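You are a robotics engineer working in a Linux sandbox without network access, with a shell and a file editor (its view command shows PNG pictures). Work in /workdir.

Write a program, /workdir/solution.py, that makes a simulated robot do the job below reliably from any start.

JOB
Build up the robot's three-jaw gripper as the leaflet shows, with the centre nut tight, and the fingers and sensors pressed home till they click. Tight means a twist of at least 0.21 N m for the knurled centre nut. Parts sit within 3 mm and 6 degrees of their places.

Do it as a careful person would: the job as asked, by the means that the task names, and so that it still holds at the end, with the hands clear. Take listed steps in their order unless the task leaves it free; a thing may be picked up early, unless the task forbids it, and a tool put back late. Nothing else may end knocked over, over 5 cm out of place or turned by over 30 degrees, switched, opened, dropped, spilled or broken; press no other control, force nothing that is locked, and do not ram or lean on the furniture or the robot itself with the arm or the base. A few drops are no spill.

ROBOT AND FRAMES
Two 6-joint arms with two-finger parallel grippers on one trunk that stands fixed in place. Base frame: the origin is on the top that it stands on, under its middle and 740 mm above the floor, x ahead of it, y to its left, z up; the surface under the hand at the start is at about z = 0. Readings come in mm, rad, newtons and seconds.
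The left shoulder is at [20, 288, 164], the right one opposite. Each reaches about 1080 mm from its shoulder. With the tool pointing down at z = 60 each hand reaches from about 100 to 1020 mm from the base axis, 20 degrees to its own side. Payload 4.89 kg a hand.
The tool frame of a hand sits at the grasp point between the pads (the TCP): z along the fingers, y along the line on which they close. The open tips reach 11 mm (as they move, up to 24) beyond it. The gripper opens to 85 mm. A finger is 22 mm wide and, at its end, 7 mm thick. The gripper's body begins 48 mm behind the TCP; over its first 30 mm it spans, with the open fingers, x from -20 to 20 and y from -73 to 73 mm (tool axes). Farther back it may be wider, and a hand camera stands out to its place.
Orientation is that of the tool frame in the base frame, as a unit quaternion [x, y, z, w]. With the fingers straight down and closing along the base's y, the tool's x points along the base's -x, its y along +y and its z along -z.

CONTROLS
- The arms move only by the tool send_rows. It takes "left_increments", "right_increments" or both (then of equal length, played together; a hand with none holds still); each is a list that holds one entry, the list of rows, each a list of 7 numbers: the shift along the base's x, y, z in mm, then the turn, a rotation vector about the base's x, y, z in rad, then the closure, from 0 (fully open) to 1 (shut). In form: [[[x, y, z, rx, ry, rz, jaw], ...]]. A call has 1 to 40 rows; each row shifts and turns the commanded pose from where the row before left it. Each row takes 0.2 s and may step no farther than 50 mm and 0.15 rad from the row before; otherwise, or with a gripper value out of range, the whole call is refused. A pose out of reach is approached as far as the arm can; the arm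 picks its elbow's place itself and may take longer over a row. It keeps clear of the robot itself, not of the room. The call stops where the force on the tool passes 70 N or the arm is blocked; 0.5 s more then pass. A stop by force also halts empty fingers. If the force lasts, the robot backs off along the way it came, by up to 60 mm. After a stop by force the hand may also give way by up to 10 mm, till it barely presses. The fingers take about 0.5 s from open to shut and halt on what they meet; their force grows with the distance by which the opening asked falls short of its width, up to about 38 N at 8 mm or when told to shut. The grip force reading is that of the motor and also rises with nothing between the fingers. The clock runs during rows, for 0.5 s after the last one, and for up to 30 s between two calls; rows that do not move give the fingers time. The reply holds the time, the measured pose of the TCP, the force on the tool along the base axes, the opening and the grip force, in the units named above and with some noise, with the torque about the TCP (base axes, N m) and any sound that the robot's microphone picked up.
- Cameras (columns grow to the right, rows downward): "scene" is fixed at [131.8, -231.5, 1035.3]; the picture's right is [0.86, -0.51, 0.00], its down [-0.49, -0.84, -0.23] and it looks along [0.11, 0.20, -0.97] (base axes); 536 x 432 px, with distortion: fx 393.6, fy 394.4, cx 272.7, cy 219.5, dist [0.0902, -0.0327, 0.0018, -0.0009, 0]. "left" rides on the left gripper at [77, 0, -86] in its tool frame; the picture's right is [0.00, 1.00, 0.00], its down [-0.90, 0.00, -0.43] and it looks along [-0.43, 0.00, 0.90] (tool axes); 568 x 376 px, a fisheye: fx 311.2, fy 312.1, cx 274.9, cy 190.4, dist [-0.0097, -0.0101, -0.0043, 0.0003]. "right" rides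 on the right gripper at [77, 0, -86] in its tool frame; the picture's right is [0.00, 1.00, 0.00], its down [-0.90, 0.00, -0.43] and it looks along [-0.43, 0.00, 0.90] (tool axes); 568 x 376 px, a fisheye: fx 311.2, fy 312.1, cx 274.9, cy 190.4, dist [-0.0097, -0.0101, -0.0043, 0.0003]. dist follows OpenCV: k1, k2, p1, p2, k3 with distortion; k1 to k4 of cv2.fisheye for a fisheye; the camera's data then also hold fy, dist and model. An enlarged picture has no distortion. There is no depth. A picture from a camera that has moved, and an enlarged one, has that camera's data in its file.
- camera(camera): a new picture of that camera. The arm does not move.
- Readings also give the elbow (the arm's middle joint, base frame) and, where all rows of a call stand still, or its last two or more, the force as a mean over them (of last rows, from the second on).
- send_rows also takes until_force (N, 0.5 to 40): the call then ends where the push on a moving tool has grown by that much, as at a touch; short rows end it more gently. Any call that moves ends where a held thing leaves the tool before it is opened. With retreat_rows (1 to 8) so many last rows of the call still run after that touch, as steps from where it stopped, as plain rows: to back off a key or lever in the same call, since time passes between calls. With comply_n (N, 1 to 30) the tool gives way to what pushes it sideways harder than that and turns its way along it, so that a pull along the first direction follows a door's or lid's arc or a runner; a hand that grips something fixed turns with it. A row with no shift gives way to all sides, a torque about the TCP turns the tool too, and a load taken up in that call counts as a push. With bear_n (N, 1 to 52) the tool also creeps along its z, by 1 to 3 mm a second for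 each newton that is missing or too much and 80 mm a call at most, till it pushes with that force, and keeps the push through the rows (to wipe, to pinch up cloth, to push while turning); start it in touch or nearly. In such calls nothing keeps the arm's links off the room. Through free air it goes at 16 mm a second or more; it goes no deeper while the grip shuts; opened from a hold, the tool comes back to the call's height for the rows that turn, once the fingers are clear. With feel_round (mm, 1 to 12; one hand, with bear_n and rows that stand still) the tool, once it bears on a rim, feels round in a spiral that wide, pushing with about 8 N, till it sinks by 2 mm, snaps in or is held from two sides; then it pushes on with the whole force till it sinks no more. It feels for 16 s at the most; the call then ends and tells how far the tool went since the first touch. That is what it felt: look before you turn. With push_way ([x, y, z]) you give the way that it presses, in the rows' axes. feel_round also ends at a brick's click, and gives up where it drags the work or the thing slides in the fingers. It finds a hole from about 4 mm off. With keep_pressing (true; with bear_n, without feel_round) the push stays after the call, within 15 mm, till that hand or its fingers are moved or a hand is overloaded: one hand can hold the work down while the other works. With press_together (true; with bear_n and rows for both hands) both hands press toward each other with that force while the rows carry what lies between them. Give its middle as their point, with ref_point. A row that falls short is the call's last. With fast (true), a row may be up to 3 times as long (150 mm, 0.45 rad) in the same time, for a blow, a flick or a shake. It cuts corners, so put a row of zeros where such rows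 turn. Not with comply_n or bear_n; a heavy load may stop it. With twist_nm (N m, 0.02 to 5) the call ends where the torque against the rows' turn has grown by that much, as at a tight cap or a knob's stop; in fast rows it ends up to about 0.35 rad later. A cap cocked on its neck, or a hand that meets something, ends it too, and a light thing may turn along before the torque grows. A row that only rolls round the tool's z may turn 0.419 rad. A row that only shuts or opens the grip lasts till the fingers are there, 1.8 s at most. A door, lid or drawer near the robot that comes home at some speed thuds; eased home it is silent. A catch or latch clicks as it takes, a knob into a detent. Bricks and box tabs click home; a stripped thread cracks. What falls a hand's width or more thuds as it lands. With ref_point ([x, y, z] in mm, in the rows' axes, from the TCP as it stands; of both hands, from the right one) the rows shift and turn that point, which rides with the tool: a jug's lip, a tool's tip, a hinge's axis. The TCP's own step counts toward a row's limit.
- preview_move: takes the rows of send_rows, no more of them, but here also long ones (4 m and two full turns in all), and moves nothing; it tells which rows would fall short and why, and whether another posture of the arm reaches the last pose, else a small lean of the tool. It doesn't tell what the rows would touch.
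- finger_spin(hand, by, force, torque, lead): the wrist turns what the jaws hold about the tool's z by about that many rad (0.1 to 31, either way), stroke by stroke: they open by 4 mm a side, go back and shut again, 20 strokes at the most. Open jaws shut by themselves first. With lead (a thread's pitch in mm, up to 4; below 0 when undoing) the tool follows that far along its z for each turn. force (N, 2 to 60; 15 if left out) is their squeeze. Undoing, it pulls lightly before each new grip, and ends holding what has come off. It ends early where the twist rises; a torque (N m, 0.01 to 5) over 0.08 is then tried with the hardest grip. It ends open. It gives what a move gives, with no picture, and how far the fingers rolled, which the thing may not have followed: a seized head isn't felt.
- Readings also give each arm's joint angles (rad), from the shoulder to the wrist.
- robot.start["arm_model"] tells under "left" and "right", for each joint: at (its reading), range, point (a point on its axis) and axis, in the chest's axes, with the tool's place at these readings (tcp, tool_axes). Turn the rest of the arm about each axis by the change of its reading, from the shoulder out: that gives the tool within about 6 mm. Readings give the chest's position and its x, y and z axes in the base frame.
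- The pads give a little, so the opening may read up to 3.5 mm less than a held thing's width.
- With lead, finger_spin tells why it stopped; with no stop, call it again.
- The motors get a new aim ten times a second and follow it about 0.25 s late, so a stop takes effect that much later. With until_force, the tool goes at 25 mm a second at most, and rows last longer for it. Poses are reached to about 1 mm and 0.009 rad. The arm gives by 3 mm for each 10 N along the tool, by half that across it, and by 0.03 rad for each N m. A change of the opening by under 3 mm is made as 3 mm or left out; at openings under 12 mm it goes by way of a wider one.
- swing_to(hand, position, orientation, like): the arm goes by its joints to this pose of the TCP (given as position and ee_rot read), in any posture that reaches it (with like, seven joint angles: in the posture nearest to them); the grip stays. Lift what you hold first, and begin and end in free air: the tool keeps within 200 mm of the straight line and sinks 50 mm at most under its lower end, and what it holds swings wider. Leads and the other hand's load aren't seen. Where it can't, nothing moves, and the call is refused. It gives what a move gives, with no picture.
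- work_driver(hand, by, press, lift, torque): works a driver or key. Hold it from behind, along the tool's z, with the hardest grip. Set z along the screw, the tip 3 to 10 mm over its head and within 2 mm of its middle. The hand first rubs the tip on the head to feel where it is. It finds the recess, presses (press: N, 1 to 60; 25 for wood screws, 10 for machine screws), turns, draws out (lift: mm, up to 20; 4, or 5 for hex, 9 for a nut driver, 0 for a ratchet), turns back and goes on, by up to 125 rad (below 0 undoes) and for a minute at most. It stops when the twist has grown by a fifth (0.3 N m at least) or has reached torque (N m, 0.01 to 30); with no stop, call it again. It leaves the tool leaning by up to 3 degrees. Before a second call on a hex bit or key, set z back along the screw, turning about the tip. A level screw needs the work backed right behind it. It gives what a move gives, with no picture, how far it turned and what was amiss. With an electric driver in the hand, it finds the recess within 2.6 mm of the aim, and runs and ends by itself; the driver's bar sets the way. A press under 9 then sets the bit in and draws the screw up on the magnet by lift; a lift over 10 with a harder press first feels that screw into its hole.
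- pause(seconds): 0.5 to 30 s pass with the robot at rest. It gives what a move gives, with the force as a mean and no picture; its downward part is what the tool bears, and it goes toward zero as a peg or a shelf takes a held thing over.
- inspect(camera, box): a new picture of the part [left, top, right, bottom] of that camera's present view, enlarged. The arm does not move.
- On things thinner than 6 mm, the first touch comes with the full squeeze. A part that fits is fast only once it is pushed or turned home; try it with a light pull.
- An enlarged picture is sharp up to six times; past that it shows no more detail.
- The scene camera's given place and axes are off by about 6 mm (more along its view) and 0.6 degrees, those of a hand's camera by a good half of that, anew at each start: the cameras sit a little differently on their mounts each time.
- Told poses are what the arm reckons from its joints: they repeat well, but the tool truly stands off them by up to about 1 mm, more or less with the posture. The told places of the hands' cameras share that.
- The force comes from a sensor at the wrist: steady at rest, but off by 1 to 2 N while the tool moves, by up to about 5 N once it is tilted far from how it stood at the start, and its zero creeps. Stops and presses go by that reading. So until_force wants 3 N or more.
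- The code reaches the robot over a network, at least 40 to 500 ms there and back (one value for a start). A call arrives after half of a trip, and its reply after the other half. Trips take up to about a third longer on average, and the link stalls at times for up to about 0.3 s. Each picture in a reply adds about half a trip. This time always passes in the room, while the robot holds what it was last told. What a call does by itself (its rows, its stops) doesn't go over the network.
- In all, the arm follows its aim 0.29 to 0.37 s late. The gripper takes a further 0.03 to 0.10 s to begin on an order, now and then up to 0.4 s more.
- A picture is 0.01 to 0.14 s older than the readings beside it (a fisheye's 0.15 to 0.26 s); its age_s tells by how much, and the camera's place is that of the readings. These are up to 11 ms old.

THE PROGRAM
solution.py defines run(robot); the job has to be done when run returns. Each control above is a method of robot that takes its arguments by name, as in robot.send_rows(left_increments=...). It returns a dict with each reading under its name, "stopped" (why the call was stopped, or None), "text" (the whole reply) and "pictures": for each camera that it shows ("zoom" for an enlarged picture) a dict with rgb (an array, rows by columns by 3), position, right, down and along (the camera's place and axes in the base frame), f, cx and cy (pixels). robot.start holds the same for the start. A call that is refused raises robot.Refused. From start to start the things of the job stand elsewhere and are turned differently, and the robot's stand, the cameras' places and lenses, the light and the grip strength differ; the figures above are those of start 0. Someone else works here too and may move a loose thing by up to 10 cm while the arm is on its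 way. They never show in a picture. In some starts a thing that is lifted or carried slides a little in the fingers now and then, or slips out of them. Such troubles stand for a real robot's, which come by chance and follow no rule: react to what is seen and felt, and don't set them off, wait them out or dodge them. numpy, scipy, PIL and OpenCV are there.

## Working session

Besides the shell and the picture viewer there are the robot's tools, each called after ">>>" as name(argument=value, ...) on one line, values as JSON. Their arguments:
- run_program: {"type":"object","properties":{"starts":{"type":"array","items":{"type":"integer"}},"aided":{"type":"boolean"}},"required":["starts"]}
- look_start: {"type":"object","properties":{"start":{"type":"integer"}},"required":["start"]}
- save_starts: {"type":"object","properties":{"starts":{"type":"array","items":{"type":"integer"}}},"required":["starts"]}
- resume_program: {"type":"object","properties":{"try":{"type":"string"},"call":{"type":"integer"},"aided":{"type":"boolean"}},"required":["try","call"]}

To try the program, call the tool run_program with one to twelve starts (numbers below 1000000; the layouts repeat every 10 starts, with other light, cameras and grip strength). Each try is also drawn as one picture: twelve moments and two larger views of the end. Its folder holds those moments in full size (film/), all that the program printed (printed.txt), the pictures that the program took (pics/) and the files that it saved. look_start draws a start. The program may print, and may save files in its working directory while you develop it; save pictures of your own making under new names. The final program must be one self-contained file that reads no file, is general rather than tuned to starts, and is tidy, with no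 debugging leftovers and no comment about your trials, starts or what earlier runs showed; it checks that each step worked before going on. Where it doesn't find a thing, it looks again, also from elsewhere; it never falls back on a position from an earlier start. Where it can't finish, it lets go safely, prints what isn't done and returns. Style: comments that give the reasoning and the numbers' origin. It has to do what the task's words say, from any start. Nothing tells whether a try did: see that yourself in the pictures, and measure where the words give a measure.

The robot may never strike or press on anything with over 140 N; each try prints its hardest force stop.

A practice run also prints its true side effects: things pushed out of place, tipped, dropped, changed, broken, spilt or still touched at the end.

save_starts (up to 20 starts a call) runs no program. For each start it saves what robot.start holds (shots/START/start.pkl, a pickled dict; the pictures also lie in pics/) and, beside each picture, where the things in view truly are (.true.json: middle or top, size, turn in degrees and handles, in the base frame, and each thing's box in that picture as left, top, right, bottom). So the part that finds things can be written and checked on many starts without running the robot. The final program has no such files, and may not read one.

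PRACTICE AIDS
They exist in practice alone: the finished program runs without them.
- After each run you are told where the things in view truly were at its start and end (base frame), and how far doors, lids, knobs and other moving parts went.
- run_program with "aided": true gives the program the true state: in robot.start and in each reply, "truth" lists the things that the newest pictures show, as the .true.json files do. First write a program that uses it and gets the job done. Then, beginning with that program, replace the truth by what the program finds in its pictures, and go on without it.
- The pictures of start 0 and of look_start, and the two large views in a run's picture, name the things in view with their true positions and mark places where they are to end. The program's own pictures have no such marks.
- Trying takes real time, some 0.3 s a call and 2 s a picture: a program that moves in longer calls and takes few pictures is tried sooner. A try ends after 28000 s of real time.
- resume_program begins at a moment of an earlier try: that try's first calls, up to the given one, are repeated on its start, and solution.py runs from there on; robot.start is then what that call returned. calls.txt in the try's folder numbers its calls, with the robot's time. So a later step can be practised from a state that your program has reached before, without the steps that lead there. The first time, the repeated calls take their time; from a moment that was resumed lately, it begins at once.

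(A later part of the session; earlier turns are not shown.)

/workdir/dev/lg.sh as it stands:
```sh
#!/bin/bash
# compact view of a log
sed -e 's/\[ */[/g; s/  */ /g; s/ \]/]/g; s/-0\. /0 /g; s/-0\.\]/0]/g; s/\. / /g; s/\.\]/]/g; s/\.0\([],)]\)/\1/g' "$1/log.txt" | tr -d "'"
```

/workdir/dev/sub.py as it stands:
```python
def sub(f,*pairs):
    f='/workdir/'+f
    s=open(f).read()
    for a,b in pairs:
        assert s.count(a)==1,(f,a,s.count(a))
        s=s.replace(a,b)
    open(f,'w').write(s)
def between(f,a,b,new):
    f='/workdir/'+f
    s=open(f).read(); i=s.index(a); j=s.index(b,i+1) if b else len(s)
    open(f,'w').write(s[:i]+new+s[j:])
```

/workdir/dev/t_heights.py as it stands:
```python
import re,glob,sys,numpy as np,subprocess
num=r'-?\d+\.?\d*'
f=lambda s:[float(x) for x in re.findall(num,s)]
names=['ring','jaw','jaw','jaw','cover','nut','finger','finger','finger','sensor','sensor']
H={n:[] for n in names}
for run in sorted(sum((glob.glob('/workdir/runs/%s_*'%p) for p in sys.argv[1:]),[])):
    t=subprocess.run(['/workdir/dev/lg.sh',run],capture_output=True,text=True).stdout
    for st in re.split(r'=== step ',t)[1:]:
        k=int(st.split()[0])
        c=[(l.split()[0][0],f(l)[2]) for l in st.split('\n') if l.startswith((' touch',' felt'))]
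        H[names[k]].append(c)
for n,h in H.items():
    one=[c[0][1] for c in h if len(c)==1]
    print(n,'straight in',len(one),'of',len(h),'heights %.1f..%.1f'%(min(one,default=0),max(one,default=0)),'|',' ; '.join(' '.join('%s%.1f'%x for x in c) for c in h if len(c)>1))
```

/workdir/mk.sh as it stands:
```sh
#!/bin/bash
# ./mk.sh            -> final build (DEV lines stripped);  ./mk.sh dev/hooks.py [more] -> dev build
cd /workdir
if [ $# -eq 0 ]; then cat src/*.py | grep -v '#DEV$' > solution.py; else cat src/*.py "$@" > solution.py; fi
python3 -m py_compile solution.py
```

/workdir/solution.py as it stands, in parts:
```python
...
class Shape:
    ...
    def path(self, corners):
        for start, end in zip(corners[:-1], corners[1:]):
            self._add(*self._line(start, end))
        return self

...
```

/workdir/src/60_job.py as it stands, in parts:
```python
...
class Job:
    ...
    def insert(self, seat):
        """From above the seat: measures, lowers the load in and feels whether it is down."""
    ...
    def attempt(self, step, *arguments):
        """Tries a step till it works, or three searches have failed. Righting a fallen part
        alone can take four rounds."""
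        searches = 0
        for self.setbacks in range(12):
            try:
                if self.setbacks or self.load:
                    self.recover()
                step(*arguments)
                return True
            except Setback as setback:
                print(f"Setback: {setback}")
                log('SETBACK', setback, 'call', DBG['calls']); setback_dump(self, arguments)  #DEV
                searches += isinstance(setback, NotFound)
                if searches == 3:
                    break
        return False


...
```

View /workdir/v/m.png

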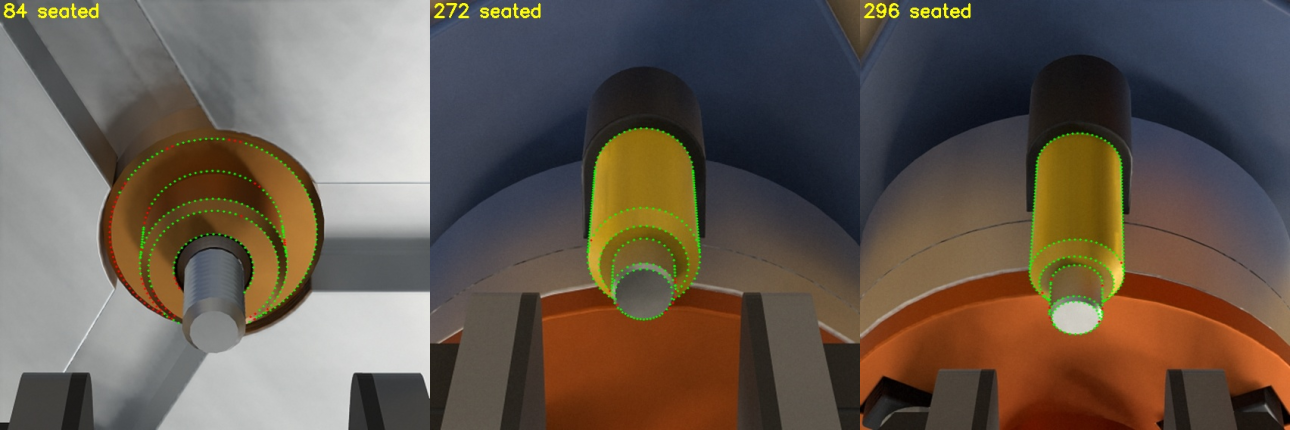

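>>> resume_program(try="031_start62", call=330)

```text
start 62: the program ran to its end; ended at 736 s after 26 calls; force stops 0; side effects: none; picture: runs/032_start62/film.png
truly, at the start (base frame, mm): bronze wedge ring middle [236.0, 91.0, 11.0], turned -95.0 degrees; base jaw middle [252.0, 176.0, 16.0], turned -113.0 degrees; base jaw middle [205.0, 193.0, 16.0], turned -62.0 degrees; base jaw middle [159.0, 150.0, 16.0], turned -74.0 degrees; slotted cover middle [194.0, -136.0, 9.0], turned -74.0 degrees; gripper finger middle [299.0, -257.0, 22.0], turned -105.0 degrees; gripper finger middle [318.0, -213.0, 22.0], turned -84.0 degrees; gripper finger middle [218.0, -362.0, 22.0], turned -78.0 degrees; jaw sensor middle [189.0, 329.0, 33.0], turned -94.0 degrees; jaw sensor middle [186.0, 285.0, 33.0], turned -94.0 degrees; leaflet middle [583.0, 65.0, 133.0], turned -70.0 degrees; lid middle [615.0, -500.0, 160.0], turned -90.0 degrees; travel mug middle [615.0, -500.0, 77.0], turned -90.0 degrees; tape measure middle [615.0, 430.0, 33.0], turned -65.0 degrees
truly, at the end (base frame, mm): bronze wedge ring middle [260.0, 0.0, 67.0], turned -15.0 degrees; base jaw middle [291.0, 0.0, 72.0], turned 1.0 degrees; base jaw middle [244.0, 27.0, 72.0], turned 120.0 degrees; base jaw middle [244.0, -27.0, 72.0], turned 60.0 degrees; slotted cover middle [259.0, 0.0, 77.0], turned 30.0 degrees; knurled centre nut middle [103.0, 120.0, 9.0], turned -109.0 degrees; gripper finger middle [299.0, -257.0, 22.0], turned -105.0 degrees; gripper finger middle [318.0, -213.0, 22.0], turned -84.0 degrees; gripper finger middle [218.0, -362.0, 22.0], turned -78.0 degrees; jaw sensor middle [189.0, 329.0, 33.0], turned -94.0 degrees; jaw sensor middle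 [186.0, 285.0, 33.0], turned -94.0 degrees; leaflet middle [583.0, 65.0, 133.0], turned -70.0 degrees; sensor block middle [187.0, 307.0, 12.0], turned -94.0 degrees
fitted 5 from 4
```

```bash
cd /workdir; dev/lg.sh runs/032_start62 | grep -v "in hand" | cut -c1-150 | tail -7; ./mk.sh; cp solution.py /tmp/final_c.py; ./mk.sh dev/hooks.py
```

```text
 slide [0 0 0.1] swing [0.1 0.1 -5.9] 0.86
 body [0 -0.4 -0.1] r[0 0 0] 0.87
 touch [0 0.2 13.7] r[0.1 -0.1 0.4] call 352
 #353 t=732 send_rows: the left tool went since the first touch: [-0.9, 1.4, -0.1] | stopped in row 2 (left hand): it sank and bears again, or is held
 pressed 10 [257.66 2.72 100.24] [0.3 -0.4 1.8]
 felt [1.1 0.5 0.5] r[0.1 0.7 -1]
 seated [-0.6 0.5 0] r[0 0 0] 0.85
```

>>> run_program(starts=[71,72,73,74,75,76,77,78,79,80])

```text
start 71: the program ran to its end; ended at 809 s after 318 calls; force stops 0; side effects: none; picture: runs/033_start71/film.png
truly, at the start (base frame, mm): bronze wedge ring middle [151.0, -26.0, 11.0], turned -82.0 degrees; base jaw middle [274.0, 91.0, 16.0], turned -121.0 degrees; base jaw middle [183.0, 36.0, 16.0], turned -128.0 degrees; base jaw middle [231.0, 147.0, 16.0], turned -87.0 degrees; slotted cover middle [294.0, -247.0, 9.0], turned -98.0 degrees; knurled centre nut middle [123.0, 113.0, 9.0], turned -93.0 degrees; gripper finger middle [198.0, -166.0, 22.0], turned -77.0 degrees; gripper finger middle [299.0, -352.0, 22.0], turned -68.0 degrees; gripper finger middle [209.0, -371.0, 22.0], turned -122.0 degrees; jaw sensor middle [129.0, 255.0, 33.0], turned -65.0 degrees; jaw sensor middle [148.0, 215.0, 33.0], turned -65.0 degrees; lid middle [615.0, -550.0, 160.0], turned -90.0 degrees; leaflet middle [648.0, -25.0, 133.0], turned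 -93.0 degrees; travel mug middle [615.0, -550.0, 77.0], turned -90.0 degrees
truly, at the end (base frame, mm): bronze wedge ring middle [260.0, -50.0, 67.0], turned -98.0 degrees; base jaw middle [245.0, -23.0, 72.0], turned 121.0 degrees; base jaw middle [292.0, -50.0, 72.0], turned 0.0 degrees; base jaw middle [245.0, -77.0, 72.0], turned 60.0 degrees; slotted cover middle [260.0, -50.0, 77.0], turned -90.0 degrees; knurled centre nut middle [260.0, -50.0, 95.0], turned -144.0 degrees; gripper finger middle [292.0, -50.0, 99.0], turned -167.0 degrees; gripper finger middle [245.0, -23.0, 99.0], turned 37.0 degrees; gripper finger middle [245.0, -77.0, 99.0], turned 59.0 degrees; jaw sensor middle [289.0, -100.0, 63.0], turned -65.0 degrees; jaw sensor middle [289.0, 0.0, 63.0], turned 53.0 degrees
Setback: the base jaw was not caught properly
The gripper is built up.

start 72: the program ran to its end; ended at 750 s after 300 calls; force stops 0; side effects: none; picture: runs/033_start72/film.png
truly, at the start (base frame, mm): bronze wedge ring middle [236.0, 91.0, 11.0], turned -95.0 degrees; base jaw middle [252.0, 176.0, 16.0], turned -113.0 degrees; base jaw middle [205.0, 193.0, 16.0], turned -62.0 degrees; base jaw middle [159.0, 150.0, 16.0], turned -74.0 degrees; slotted cover middle [194.0, -136.0, 9.0], turned -74.0 degrees; knurled centre nut middle [103.0, 120.0, 9.0], turned -109.0 degrees; gripper finger middle [299.0, -257.0, 22.0], turned -105.0 degrees; gripper finger middle [318.0, -213.0, 22.0], turned -84.0 degrees; gripper finger middle [218.0, -362.0, 22.0], turned -78.0 degrees; jaw sensor middle [189.0, 329.0, 33.0], turned -94.0 degrees; jaw sensor middle [186.0, 285.0, 33.0], turned -94.0 degrees; leaflet middle [583.0, 65.0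, 133.0], turned -70.0 degrees; lid middle [615.0, -500.0, 160.0], turned -90.0 degrees; travel mug middle [615.0, -500.0, 77.0], turned -90.0 degrees; tape measure middle [615.0, 430.0, 33.0], turned -65.0 degrees
truly, at the end (base frame, mm): bronze wedge ring middle [260.0, 0.0, 67.0], turned -110.0 degrees; base jaw middle [244.0, 27.0, 72.0], turned 120.0 degrees; base jaw middle [244.0, -27.0, 72.0], turned -120.0 degrees; base jaw middle [291.0, 0.0, 72.0], turned 0.0 degrees; slotted cover middle [260.0, -1.0, 77.0], turned 30.0 degrees; knurled centre nut middle [260.0, 0.0, 95.0], turned -155.0 degrees; gripper finger middle [244.0, 27.0, 99.0], turned 16.0 degrees; gripper finger middle [291.0, 0.0, 99.0], turned -159.0 degrees; gripper finger middle [244.0, -27.0, 99.0], turned 103.0 degrees; jaw sensor middle [289.0, -50.0, 63.0], turned -66.0 degrees; jaw sensor middle [289.0, 50.0, 63.0], turned 56.0 degrees
The gripper is built up.

start 73: the program ran to its end; ended at 795 s after 334 calls; force stops 0; side effects: none; picture: runs/033_start73/film.png
truly, at the start (base frame, mm): bronze wedge ring middle [150.0, 32.0, 11.0], turned -120.0 degrees; base jaw middle [296.0, 88.0, 16.0], turned -117.0 degrees; base jaw middle [353.0, 143.0, 16.0], turned -68.0 degrees; base jaw middle [390.0, 260.0, 16.0], turned -93.0 degrees; slotted cover middle [372.0, -152.0, 9.0], turned -93.0 degrees; knurled centre nut middle [101.0, 114.0, 9.0], turned -93.0 degrees; gripper finger middle [233.0, -215.0, 22.0], turned -69.0 degrees; gripper finger middle [105.0, -319.0, 22.0], turned -61.0 degrees; gripper finger middle [287.0, -400.0, 22.0], turned -106.0 degrees; jaw sensor middle [111.0, 265.0, 33.0], turned -81.0 degrees; jaw sensor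 middle [118.0, 222.0, 33.0], turned -81.0 degrees; lid middle [615.0, -550.0, 160.0], turned -90.0 degrees; tape measure middle [615.0, 380.0, 33.0], turned -65.0 degrees; leaflet middle [629.0, -158.0, 133.0], turned -86.0 degrees; travel mug middle [615.0, -550.0, 77.0], turned -90.0 degrees
truly, at the end (base frame, mm): bronze wedge ring middle [260.0, -50.0, 67.0], turned -150.0 degrees; base jaw middle [292.0, -50.0, 72.0], turned 0.0 degrees; base jaw middle [245.0, -23.0, 72.0], turned 119.0 degrees; base jaw middle [245.0, -76.0, 72.0], turned 60.0 degrees; slotted cover middle [260.0, -50.0, 77.0], turned -91.0 degrees; knurled centre nut middle [260.0, -50.0, 95.0], turned -124.0 degrees; gripper finger middle [292.0, -50.0, 99.0], turned 171.0 degrees; gripper finger middle [245.0, -23.0, 99.0], turned -15.0 degrees; gripper finger middle [245.0, -76.0, 99.0], turned 45.0 degrees; jaw sensor middle [289.0, -100.0, 63.0], turned -80.0 degrees; jaw sensor middle [289.0, 0.0, 63.0], turned 47.0 degrees
Setback: the centre nut has to be put down for a better hold
The gripper is built up.

start 74: the program ran to its end; ended at 881 s after 325 calls; force stops 0; side effects: none; picture: runs/033_start74/film.png
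truly, at the start (base frame, mm): bronze wedge ring middle [171.0, 122.0, 11.0], turned -65.0 degrees; base jaw middle [303.0, 139.0, 16.0], turned -59.0 degrees; base jaw middle [377.0, 197.0, 16.0], turned -111.0 degrees; base jaw middle [208.0, 232.0, 16.0], turned -128.0 degrees; slotted cover middle [353.0, -180.0, 9.0], turned -93.0 degrees; knurled centre nut middle [246.0, 183.0, 9.0], turned -107.0 degrees; gripper finger middle [227.0, -189.0, 22.0], turned -59.0 degrees; gripper finger middle [297.0, -317.0, 22.0], turned -89.0 degrees; gripper finger middle [190.0, -247.0, 22.0], turned -116.0 degrees; jaw sensor middle [138.0, 225.0, 33.0], turned -64.0 degrees; lid middle [615.0, -500.0, 160.0], turned -90.0 degrees; leaflet middle [612.0, -3.0, 133.0], turned -81.0 degrees; travel mug middle [615.0, -500.0, 77.0], turned -90.0 degrees; tape measure middle [615.0, 430.0, 33.0], turned -65.0 degrees
truly, at the end (base frame, mm): base jaw middle [244.0, -27.0, 72.0], turned 60.0 degrees; base jaw middle [291.0, 0.0, 72.0], turned 0.0 degrees; base jaw middle [245.0, 27.0, 72.0], turned 120.0 degrees; slotted cover middle [260.0, 1.0, 77.0], turned -91.0 degrees; knurled centre nut middle [260.0, 0.0, 95.0], turned -130.0 degrees; gripper finger middle [291.0, 0.0, 99.0], turned -179.0 degrees; gripper finger middle [244.0, -27.0, 99.0], turned 31.0 degrees; gripper finger middle [245.0, 27.0, 99.0], turned 35.0 degrees; jaw sensor middle [289.0, -50.0, 63.0], turned -65.0 degrees; jaw sensor middle [289.0, 50.0, 63.0], turned 55.0 degrees
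Setback: the base jaw is no longer where it was
The gripper is built up.

start 75: the program ran to its end; ended at 779 s after 321 calls; force stops 0; side effects: none; picture: runs/033_start75/film.png
truly, at the start (base frame, mm): bronze wedge ring middle [210.0, 98.0, 11.0], turned -56.0 degrees; base jaw middle [385.0, 86.0, 16.0], turned -94.0 degrees; base jaw middle [289.0, 166.0, 16.0], turned -97.0 degrees; base jaw middle [376.0, 254.0, 16.0], turned -93.0 degrees; slotted cover middle [259.0, -124.0, 9.0], turned -101.0 degrees; knurled centre nut middle [243.0, 176.0, 9.0], turned -99.0 degrees; gripper finger middle [106.0, -196.0, 22.0], turned -97.0 degrees; gripper finger middle [210.0, -239.0, 22.0], turned -69.0 degrees; gripper finger middle [344.0, -328.0, 22.0], turned -62.0 degrees; jaw sensor middle [192.0, 327.0, 33.0], turned -123.0 degrees; jaw sensor middle [168.0, 291.0, 33.0], turned -123.0 degrees; lid middle [615.0, -500.0, 160.0], turned -90.0 degrees; leaflet middle [577.0, 110.0, 133.0], turned -71.0 degrees; travel mug middle [615.0, -500.0, 77.0], turned -90.0 degrees; tape measure middle [615.0, 430.0, 33.0], turned -65.0 degrees
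truly, at the end (base frame, mm): bronze wedge ring middle [260.0, 0.0, 67.0], turned -71.0 degrees; base jaw middle [291.0, 0.0, 72.0], turned 0.0 degrees; base jaw middle [245.0, 27.0, 72.0], turned 120.0 degrees; base jaw middle [245.0, -27.0, 72.0], turned -120.0 degrees; slotted cover middle [260.0, -1.0, 77.0], turned -90.0 degrees; knurled centre nut middle [260.0, 0.0, 95.0], turned -122.0 degrees; gripper finger middle [291.0, 0.0, 99.0], turned -127.0 degrees; gripper finger middle [245.0, 27.0, 99.0], turned 52.0 degrees; gripper finger middle [245.0, -27.0, 99.0], turned 58.0 degrees; jaw sensor middle [289.0, 50.0, 63.0], turned -48.0 degrees; jaw sensor middle [289.0, -50.0, 63.0], turned -94.0 degrees
Setback: the base jaw has to be put down for a better hold
The gripper is built up.

start 76: the program ran to its end; ended at 726 s after 282 calls; force stops 0; side effects: none; picture: runs/033_start76/film.png
truly, at the start (base frame, mm): bronze wedge ring middle [119.0, 59.0, 11.0], turned -124.0 degrees; base jaw middle [351.0, 83.0, 16.0], turned -90.0 degrees; base jaw middle [271.0, 232.0, 16.0], turned -66.0 degrees; base jaw middle [228.0, 243.0, 16.0], turned -124.0 degrees; slotted cover middle [338.0, -183.0, 9.0], turned -103.0 degrees; knurled centre nut middle [214.0, 160.0, 9.0], turned -119.0 degrees; gripper finger middle [100.0, -110.0, 22.0], turned -61.0 degrees; gripper finger middle [234.0, -177.0, 22.0], turned -105.0 degrees; gripper finger middle [153.0, -293.0, 22.0], turned -61.0 degrees; jaw sensor middle [111.0, 235.0, 33.0], turned -82.0 degrees; jaw sensor middle [117.0, 191.0, 33.0], turned -82.0 degrees; lid middle [615.0, -500.0, 160.0], turned -90.0 degrees; travel mug middle [615.0, -500.0, 77.0], turned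 -90.0 degrees; leaflet middle [629.0, -119.0, 133.0], turned -99.0 degrees; tape measure middle [615.0, 430.0, 33.0], turned -65.0 degrees
truly, at the end (base frame, mm): bronze wedge ring middle [260.0, 0.0, 67.0], turned -154.0 degrees; base jaw middle [292.0, 0.0, 72.0], turned 0.0 degrees; base jaw middle [245.0, 26.0, 72.0], turned 119.0 degrees; base jaw middle [245.0, -26.0, 72.0], turned -121.0 degrees; slotted cover middle [260.0, 1.0, 77.0], turned -90.0 degrees; knurled centre nut middle [260.0, 0.0, 95.0], turned -152.0 degrees; gripper finger middle [292.0, 0.0, 99.0], turned -31.0 degrees; gripper finger middle [245.0, 26.0, 99.0], turned 16.0 degrees; gripper finger middle [245.0, -26.0, 99.0], turned 89.0 degrees; jaw sensor middle [289.0, -50.0, 63.0], turned -82.0 degrees; jaw sensor middle [289.0, 50.0, 63.0], turned 6.0 degrees
The gripper is built up.

start 77: the program ran to its end; ended at 763 s after 291 calls; force stops 0; side effects: none; picture: runs/033_start77/film.png
truly, at the start (base frame, mm): bronze wedge ring middle [198.0, 139.0, 11.0], turned -80.0 degrees; base jaw middle [313.0, 121.0, 16.0], turned -87.0 degrees; base jaw middle [379.0, 91.0, 16.0], turned -123.0 degrees; base jaw middle [241.0, 327.0, 16.0], turned -125.0 degrees; slotted cover middle [371.0, -63.0, 9.0], turned -121.0 degrees; knurled centre nut middle [340.0, 248.0, 9.0], turned -69.0 degrees; gripper finger middle [265.0, -144.0, 22.0], turned -92.0 degrees; gripper finger middle [76.0, -145.0, 22.0], turned -107.0 degrees; gripper finger middle [172.0, -377.0, 22.0], turned -108.0 degrees; jaw sensor middle [154.0, 318.0, 33.0], turned -73.0 degrees; jaw sensor middle [167.0, 276.0, 33.0], turned -73.0 degrees; lid middle [615.0, -500.0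, 160.0], turned -90.0 degrees; leaflet middle [621.0, -64.0, 133.0], turned -84.0 degrees; tape measure middle [615.0, 430.0, 33.0], turned -65.0 degrees; travel mug middle [615.0, -500.0, 77.0], turned -90.0 degrees
truly, at the end (base frame, mm): bronze wedge ring middle [260.0, 0.0, 67.0], turned -95.0 degrees; base jaw middle [291.0, 0.0, 72.0], turned 0.0 degrees; base jaw middle [245.0, 27.0, 72.0], turned 119.0 degrees; base jaw middle [244.0, -28.0, 72.0], turned -120.0 degrees; slotted cover middle [261.0, 0.0, 77.0], turned -90.0 degrees; knurled centre nut middle [260.0, 0.0, 95.0], turned -89.0 degrees; gripper finger middle [291.0, 0.0, 99.0], turned 104.0 degrees; gripper finger middle [245.0, 27.0, 99.0], turned 44.0 degrees; gripper finger middle [244.0, -28.0, 99.0], turned 102.0 degrees; jaw sensor middle [289.0, -50.0, 63.0], turned -73.0 degrees; jaw sensor middle [289.0, 50.0, 63.0], turned 75.0 degrees
The gripper is built up.

start 78: the program ran to its end; ended at 760 s after 295 calls; force stops 0; side effects: none; picture: runs/033_start78/film.png
truly, at the start (base frame, mm): bronze wedge ring middle [208.0, 134.0, 11.0], turned -82.0 degrees; base jaw middle [265.0, 101.0, 16.0], turned -109.0 degrees; base jaw middle [350.0, 160.0, 16.0], turned -60.0 degrees; base jaw middle [383.0, 275.0, 16.0], turned -95.0 degrees; slotted cover middle [327.0, -137.0, 9.0], turned -100.0 degrees; knurled centre nut middle [206.0, 252.0, 9.0], turned -71.0 degrees; gripper finger middle [229.0, -161.0, 22.0], turned -88.0 degrees; gripper finger middle [96.0, -164.0, 22.0], turned -66.0 degrees; gripper finger middle [179.0, -360.0, 22.0], turned -127.0 degrees; jaw sensor middle [143.0, 310.0, 33.0], turned -83.0 degrees; jaw sensor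 middle [149.0, 266.0, 33.0], turned -83.0 degrees; leaflet middle [612.0, 69.0, 133.0], turned -83.0 degrees; lid middle [615.0, -500.0, 160.0], turned -90.0 degrees; travel mug middle [615.0, -500.0, 77.0], turned -90.0 degrees; tape measure middle [615.0, 430.0, 33.0], turned -65.0 degrees
truly, at the end (base frame, mm): bronze wedge ring middle [260.0, 0.0, 67.0], turned -97.0 degrees; base jaw middle [291.0, 0.0, 72.0], turned 0.0 degrees; base jaw middle [245.0, 26.0, 72.0], turned 120.0 degrees; base jaw middle [245.0, -27.0, 72.0], turned 61.0 degrees; slotted cover middle [261.0, 0.0, 77.0], turned -90.0 degrees; knurled centre nut middle [260.0, 0.0, 95.0], turned -64.0 degrees; gripper finger middle [291.0, 0.0, 99.0], turned 152.0 degrees; gripper finger middle [245.0, 26.0, 99.0], turned 85.0 degrees; gripper finger middle [245.0, -27.0, 99.0], turned 53.0 degrees; jaw sensor middle [289.0, -50.0, 63.0], turned -51.0 degrees; jaw sensor middle [289.0, 50.0, 63.0], turned 112.0 degrees
The gripper is built up.

start 79: the program ran to its end; ended at 753 s after 293 calls; force stops 0; side effects: none; picture: runs/033_start79/film.png
truly, at the start (base frame, mm): bronze wedge ring middle [147.0, 159.0, 11.0], turned -109.0 degrees; base jaw middle [202.0, 188.0, 16.0], turned -78.0 degrees; base jaw middle [377.0, 134.0, 16.0], turned -66.0 degrees; base jaw middle [332.0, 297.0, 16.0], turned -80.0 degrees; slotted cover middle [387.0, -151.0, 9.0], turned -61.0 degrees; knurled centre nut middle [80.0, 137.0, 9.0], turned -88.0 degrees; gripper finger middle [158.0, -219.0, 22.0], turned -76.0 degrees; gripper finger middle [319.0, -325.0, 22.0], turned -117.0 degrees; jaw sensor middle [183.0, 318.0, 33.0], turned -123.0 degrees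; jaw sensor middle [159.0, 281.0, 33.0], turned -123.0 degrees; lid middle [615.0, -500.0, 160.0], turned -90.0 degrees; leaflet middle [620.0, -51.0, 133.0], turned -94.0 degrees; tape measure middle [615.0, 430.0, 33.0], turned -65.0 degrees; travel mug middle [615.0, -500.0, 77.0], turned -90.0 degrees; sensor block middle [171.0, 299.0, 12.0], turned -123.0 degrees
truly, at the end (base frame, mm): bronze wedge ring middle [260.0, 0.0, 67.0], turned -138.0 degrees; base jaw middle [244.0, 27.0, 72.0], turned 120.0 degrees; base jaw middle [292.0, 0.0, 72.0], turned 0.0 degrees; base jaw middle [245.0, -27.0, 72.0], turned 60.0 degrees; slotted cover middle [260.0, -1.0, 77.0], turned 30.0 degrees; knurled centre nut middle [260.0, 0.0, 95.0], turned -136.0 degrees; gripper finger middle [292.0, 0.0, 99.0], turned -136.0 degrees; gripper finger middle [245.0, -27.0, 99.0], turned 3.0 degrees; gripper finger middle [244.0, 27.0, 99.0], turned -47.0 degrees; jaw sensor middle [289.0, -50.0, 63.0], turned 177.0 degrees; jaw sensor middle [289.0, 50.0, 63.0], turned 27.0 degrees
The gripper is built up.

start 80: the program ran to its end; ended at 921 s after 350 calls; force stops 0; side effects: none; picture: runs/033_start80/film.png
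truly, at the start (base frame, mm): bronze wedge ring middle [165.0, 2.0, 11.0], turned -78.0 degrees; base jaw middle [200.0, 121.0, 16.0], turned -54.0 degrees; base jaw middle [323.0, 150.0, 16.0], turned -58.0 degrees; base jaw middle [331.0, 210.0, 16.0], turned -78.0 degrees; slotted cover middle [243.0, -184.0, 9.0], turned -107.0 degrees; knurled centre nut middle [148.0, 178.0, 9.0], turned -85.0 degrees; gripper finger middle [139.0, -154.0, 22.0], turned -117.0 degrees; gripper finger middle [180.0, -280.0, 22.0], turned -78.0 degrees; gripper finger middle [292.0, -330.0, 22.0], turned -73.0 degrees; jaw sensor middle [93.0, 305.0, 33.0], turned -94.0 degrees; jaw sensor middle [90.0, 261.0, 33.0], turned -94.0 degrees; leaflet middle [654.0, -20.0, 133.0], turned -89.0 degrees; lid middle [615.0, -550.0, 160.0], turned -90.0 degrees; travel mug middle [615.0, -550.0, 77.0], turned -90.0 degrees; tape measure middle [615.0, 380.0, 33.0], turned -65.0 degrees
truly, at the end (base frame, mm): bronze wedge ring middle [260.0, -50.0, 67.0], turned -67.0 degrees; base jaw middle [292.0, -50.0, 72.0], turned 0.0 degrees; base jaw middle [245.0, -24.0, 72.0], turned 120.0 degrees; base jaw middle [245.0, -77.0, 72.0], turned 60.0 degrees; slotted cover middle [260.0, -51.0, 77.0], turned -90.0 degrees; knurled centre nut middle [260.0, -50.0, 95.0], turned -130.0 degrees; gripper finger middle [292.0, -50.0, 99.0], turned -146.0 degrees; gripper finger middle [245.0, -24.0, 99.0], turned 43.0 degrees; gripper finger middle [245.0, -77.0, 99.0], turned 32.0 degrees; jaw sensor middle [289.0, -100.0, 63.0], turned -94.0 degrees; jaw sensor middle [289.0, 0.0, 63.0], turned 26.0 degrees
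Setback: the wedge ring is no longer where it was
Setback: stopped in row 12 (right hand): the held thing left the tool; the commanded pose is now the measured one
The gripper is built up.
```

```bash
cd /workdir; for r in runs/031_* runs/033_*; do echo "${r: -2} snaps=$(grep -c 'heard: snap' $r/log.txt) $(dev/lg.sh $r | awk '/=== step 5/,/=== step 6/' | grep 'send_rows.*torque' | tail -1 | sed 's/.*stopped in/stopped in/' | cut -c1-110)"; done; dev/lg.sh runs/033_start74 | awk '/=== step 5/,/=== step 6/' | grep "finger_spin\|torque" | cut -c1-420; python3 dev/t_heights.py 033; dev/lg.sh runs/033_start74 | awk '/=== step 0/,/=== step 1/' | tail -3
```

```text
61 snaps=5 stopped in row 3 (right hand): the torque grew by the amount asked; the commanded pose is now the measured one
62 snaps=5 stopped in row 5 (right hand): the torque grew by the amount asked; the commanded pose is now the measured one
63 snaps=5 stopped in row 3 (right hand): the torque grew by the amount asked; the commanded pose is now the measured one
64 snaps=5 stopped in row 3 (right hand): the torque grew by the amount asked; the commanded pose is now the measured one
65 snaps=5 stopped in row 3 (right hand): the torque grew by the amount asked; the commanded pose is now the measured one
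66 snaps=5 stopped in row 3 (right hand): the torque grew by the amount asked; the commanded pose is now the measured one
67 snaps=5 stopped in row 3 (right hand): the torque grew by the amount asked; the commanded pose is now the measured one
68 snaps=5 stopped in row 3 (right hand): the torque grew by the amount asked; the commanded pose is now the measured one
69 snaps=5 stopped in row 3 (right hand): the torque grew by the amount asked; the commanded pose is now the measured one
70 snaps=5 stopped in row 3 (right hand): the torque grew by the amount asked; the commanded pose is now the measured one
71 snaps=5 stopped in row 3 (right hand): the torque grew by the amount asked; the commanded pose is now the measured one
72 snaps=5 stopped in row 3 (right hand): the torque grew by the amount asked; the commanded pose is now the measured one
73 snaps=5 stopped in row 3 (right hand): the torque grew by the amount asked; the commanded pose is now the measured one
74 snaps=5 stopped in row 3 (right hand): the torque grew by the amount asked; the commanded pose is now the measured one
75 snaps=5 stopped in row 3 (right hand): the torque grew by the amount asked; the commanded pose is now the measured one
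76 snaps=5 stopped in row 3 (right hand): the torque grew by the amount asked; the commanded pose is now the measured one
77 snaps=5 stopped in row 3 (right hand): the torque grew by the amount asked; the commanded pose is now the measured one
78 snaps=5 stopped in row 3 (right hand): the torque grew by the amount asked; the commanded pose is now the measured one
79 snaps=5 stopped in row 3 (right hand): the torque grew by the amount asked; the commanded pose is now the measured one
80 snaps=5 stopped in row 4 (right hand): the torque grew by the amount asked; the commanded pose is now the measured one
 #181 t=482 finger_spin: fingers rolled: 18.5 | strokes: 7
 #183 t=544 finger_spin: fingers rolled: 16.406 | strokes: 6
 #185 t=571 finger_spin: fingers rolled: 2.915 | strokes: 3 | stopped: the twist at the wrist rose to the torque asked for
 #188 t=575 send_rows: stopped in row 3 (right hand): the torque grew by the amount asked; the commanded pose is now the measured one
ring straight in 10 of 10 heights -0.7..0.2 | 
jaw straight in 29 of 30 heights -0.8..0.5 | t3.9 f3.7
cover straight in 6 of 10 heights -0.4..0.7 | t13.3 f0.4 ; t13.9 f0.4 ; t12.9 f-0.1 ; t10.9 f-2.3
nut straight in 10 of 10 heights 7.2..7.8 | 
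finger straight in 29 of 30 heights 0.5..2.3 | t10.0 f0.2
sensor straight in 6 of 20 heights 0.7..1.5 | t16.7 f1.3 ; t15.9 f0.9 ; t16.4 f1.1 ; t16.3 f0.6 ; t14.4 f1.9 ; t16.5 f1.7 ; t3.5 f1.1 ; t16.5 f1.4 ; t10.1 f1.4 ; t17.1 f1.5 ; t13.3 f1.7 ; t16.3 f0.8 ; t15.7 f0.7 ; t15.9 f0.5
 touch [0.2 0.4 0.2] r[0.3 0.3 -0.3] call 45
 seated [0 0 0] r[0.3 0.1 0] 0.75
=== step 1 call 48 t=121 real=225
```

```bash
cd /workdir; ./mk.sh; wc -l solution.py; awk 'length>120' solution.py | wc -l; grep -n -i "DBG\|log(\|overlay\|truth\|trial\|start [0-9]\|earlier\|open(\|pickle\|TODO\|print(" solution.py | cut -c1-150; sed -n 1,32p solution.py; python3 - <<'E'
import ast,re,collections,builtins
s=open('/workdir/solution.py').read(); t=ast.parse(s)
words=collections.Counter(n.id if isinstance(n,ast.Name) else n.attr for n in ast.walk(t) if isinstance(n,(ast.Name,ast.Attribute)) and isinstance(n.ctx,ast.Load))
defs=[n.name for n in ast.walk(t) if isinstance(n,(ast.FunctionDef,ast.ClassDef))]
stores={n.id if isinstance(n,ast.Name) else n.attr for n in ast.walk(t) if isinstance(n,(ast.Name,ast.Attribute)) and isinstance(n.ctx,ast.Store)}
imports=[(a.asname or a.name) for n in ast.walk(t) if isinstance(n,(ast.Import,ast.ImportFrom)) for a in n.names]
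args={a.arg for n in ast.walk(t) if isinstance(n,ast.arguments) for a in n.args+n.kwonlyargs+[x for x in (n.vararg,n.kwarg) if x]}
print('unused',[d for d in [*defs,*stores,*imports] if not words[d] and not d.startswith('_')])
print('undefined',{n.id for n in ast.walk(t) if isinstance(n,ast.Name)}-set(defs)-stores-set(imports)-args-set(dir(builtins)))
for f in ast.walk(t):
    if isinstance(f,ast.FunctionDef):
        L={n.id for n in ast.walk(f) if isinstance(n,ast.Name) and isinstance(n.ctx,ast.Load)}
        S={n.id for n in ast.walk(f) if isinstance(n,ast.Name) and isinstance(n.ctx,ast.Store)}|{a.arg for a in f.args.args}
        if S-L-{'_','self'}: print(f.name,S-L-{'_','self'})
E
```

```text
1638 solution.py
0
561:    log = np.log(cv2.GaussianBlur(view.rgb.astype(np.float32), (0, 0), 1.0) + 8)
1622:                print(f"Setback: {setback}")
1636:        print("Not done: the hand could not be brought clear.")
1638:    print("Not done: " + ", ".join(left) if left else "The gripper is built up.")
"""Builds up the three-jaw gripper in the leaflet's order: wedge ring, three base jaws, slotted
cover, centre nut (tight), three fingers and two sensors (pressed till they click).

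The parts fit to within about 1 mm, less than the cameras' given places are off. So each hand's
camera is first calibrated on the gripper's body, and everything is then measured by fitting
the parts' known edges to enlarged pictures; colour only tells where to look. A part is measured
on the bench, in the fingers together with its seat, and once more when it is in its place.

Whatever doesn't work out raises a Setback. The hand is then emptied, the part is looked for
anew, stood up if it has fallen over, and the step is tried again.
"""

from dataclasses import dataclass
from functools import lru_cache
from itertools import product

import cv2
import numpy as np
from scipy.optimize import least_squares
from scipy.spatial.transform import Rotation

inv = np.linalg.inv
norm = np.linalg.norm
rad = np.radians
UP = np.array([0, 0, 1.0])


class Setback(Exception):
    """A step did not work out; it may be tried again."""


class NotFound(Setback):
unused ['run']
undefined {'setback', 'refusal'}
```

```bash
cd /workdir; python3 - <<'E'
import sys; sys.path.insert(0,'dev')
from sub import sub
sub('src/60_job.py',
("""        alone can take four rounds.\"\"\"
""","""        alone can take four rounds. A fit that breaks down on an odd picture is a setback too.\"\"\"
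"""),
("except Setback as setback:","except (Setback, ValueError, cv2.error) as setback:"))
E
./mk.sh; cp solution.py /tmp/final_d.py; md5sum solution.py; tail -48 solution.py
```

```text
1ea188e980e4406674754082a2c29173  solution.py

    # ---- setbacks

    def recover(self):
        """Gets the hand empty and up in free air."""
        if self.arm and not self.arm.reaches(raised(self.arm.pose, 80)):
            # It is up against the robot's margin to itself, and has to draw away before it can rise.
            self.arm.move(frame(8 * self.bench.outward(self.arm.pose) + 2 * UP) @ self.arm.pose)
        if self.load:
            self.arm.send(self.arm.rest(2))
            if self.arm.opening > 2:
                self.set_down()
            else:
                # Where it fell, and what it hit, is not known: the bench has to be looked over anew.
                self.load, arm = None, self.arm
                self.bench.survey(self.overviews())
                self.use(arm)
        if self.arm:
            self.arm.move(self.over(self.arm.pose))

    def attempt(self, step, *arguments):
        """Tries a step till it works, or three searches have failed. Righting a fallen part
        alone can take four rounds. A fit that breaks down on an odd picture is a setback too."""
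        searches = 0
        for self.setbacks in range(12):
            try:
                if self.setbacks or self.load:
                    self.recover()
                step(*arguments)
                return True
            except (Setback, ValueError, cv2.error) as setback:
                print(f"Setback: {setback}")
                searches += isinstance(setback, NotFound)
                if searches == 3:
                    break
        return False


def run(robot):
    job = Job(robot)
    if job.attempt(job.prepare):
        for kind, seat in STEPS:
            if not job.attempt(job.fit_part, kind, seat):
                break
    if not job.attempt(job.use, None):
        print("Not done: the hand could not be brought clear.")
    left = [kind.name for kind, _ in STEPS[len(job.bench.fitted):]]
    print("Not done: " + ", ".join(left) if left else "The gripper is built up.")
```

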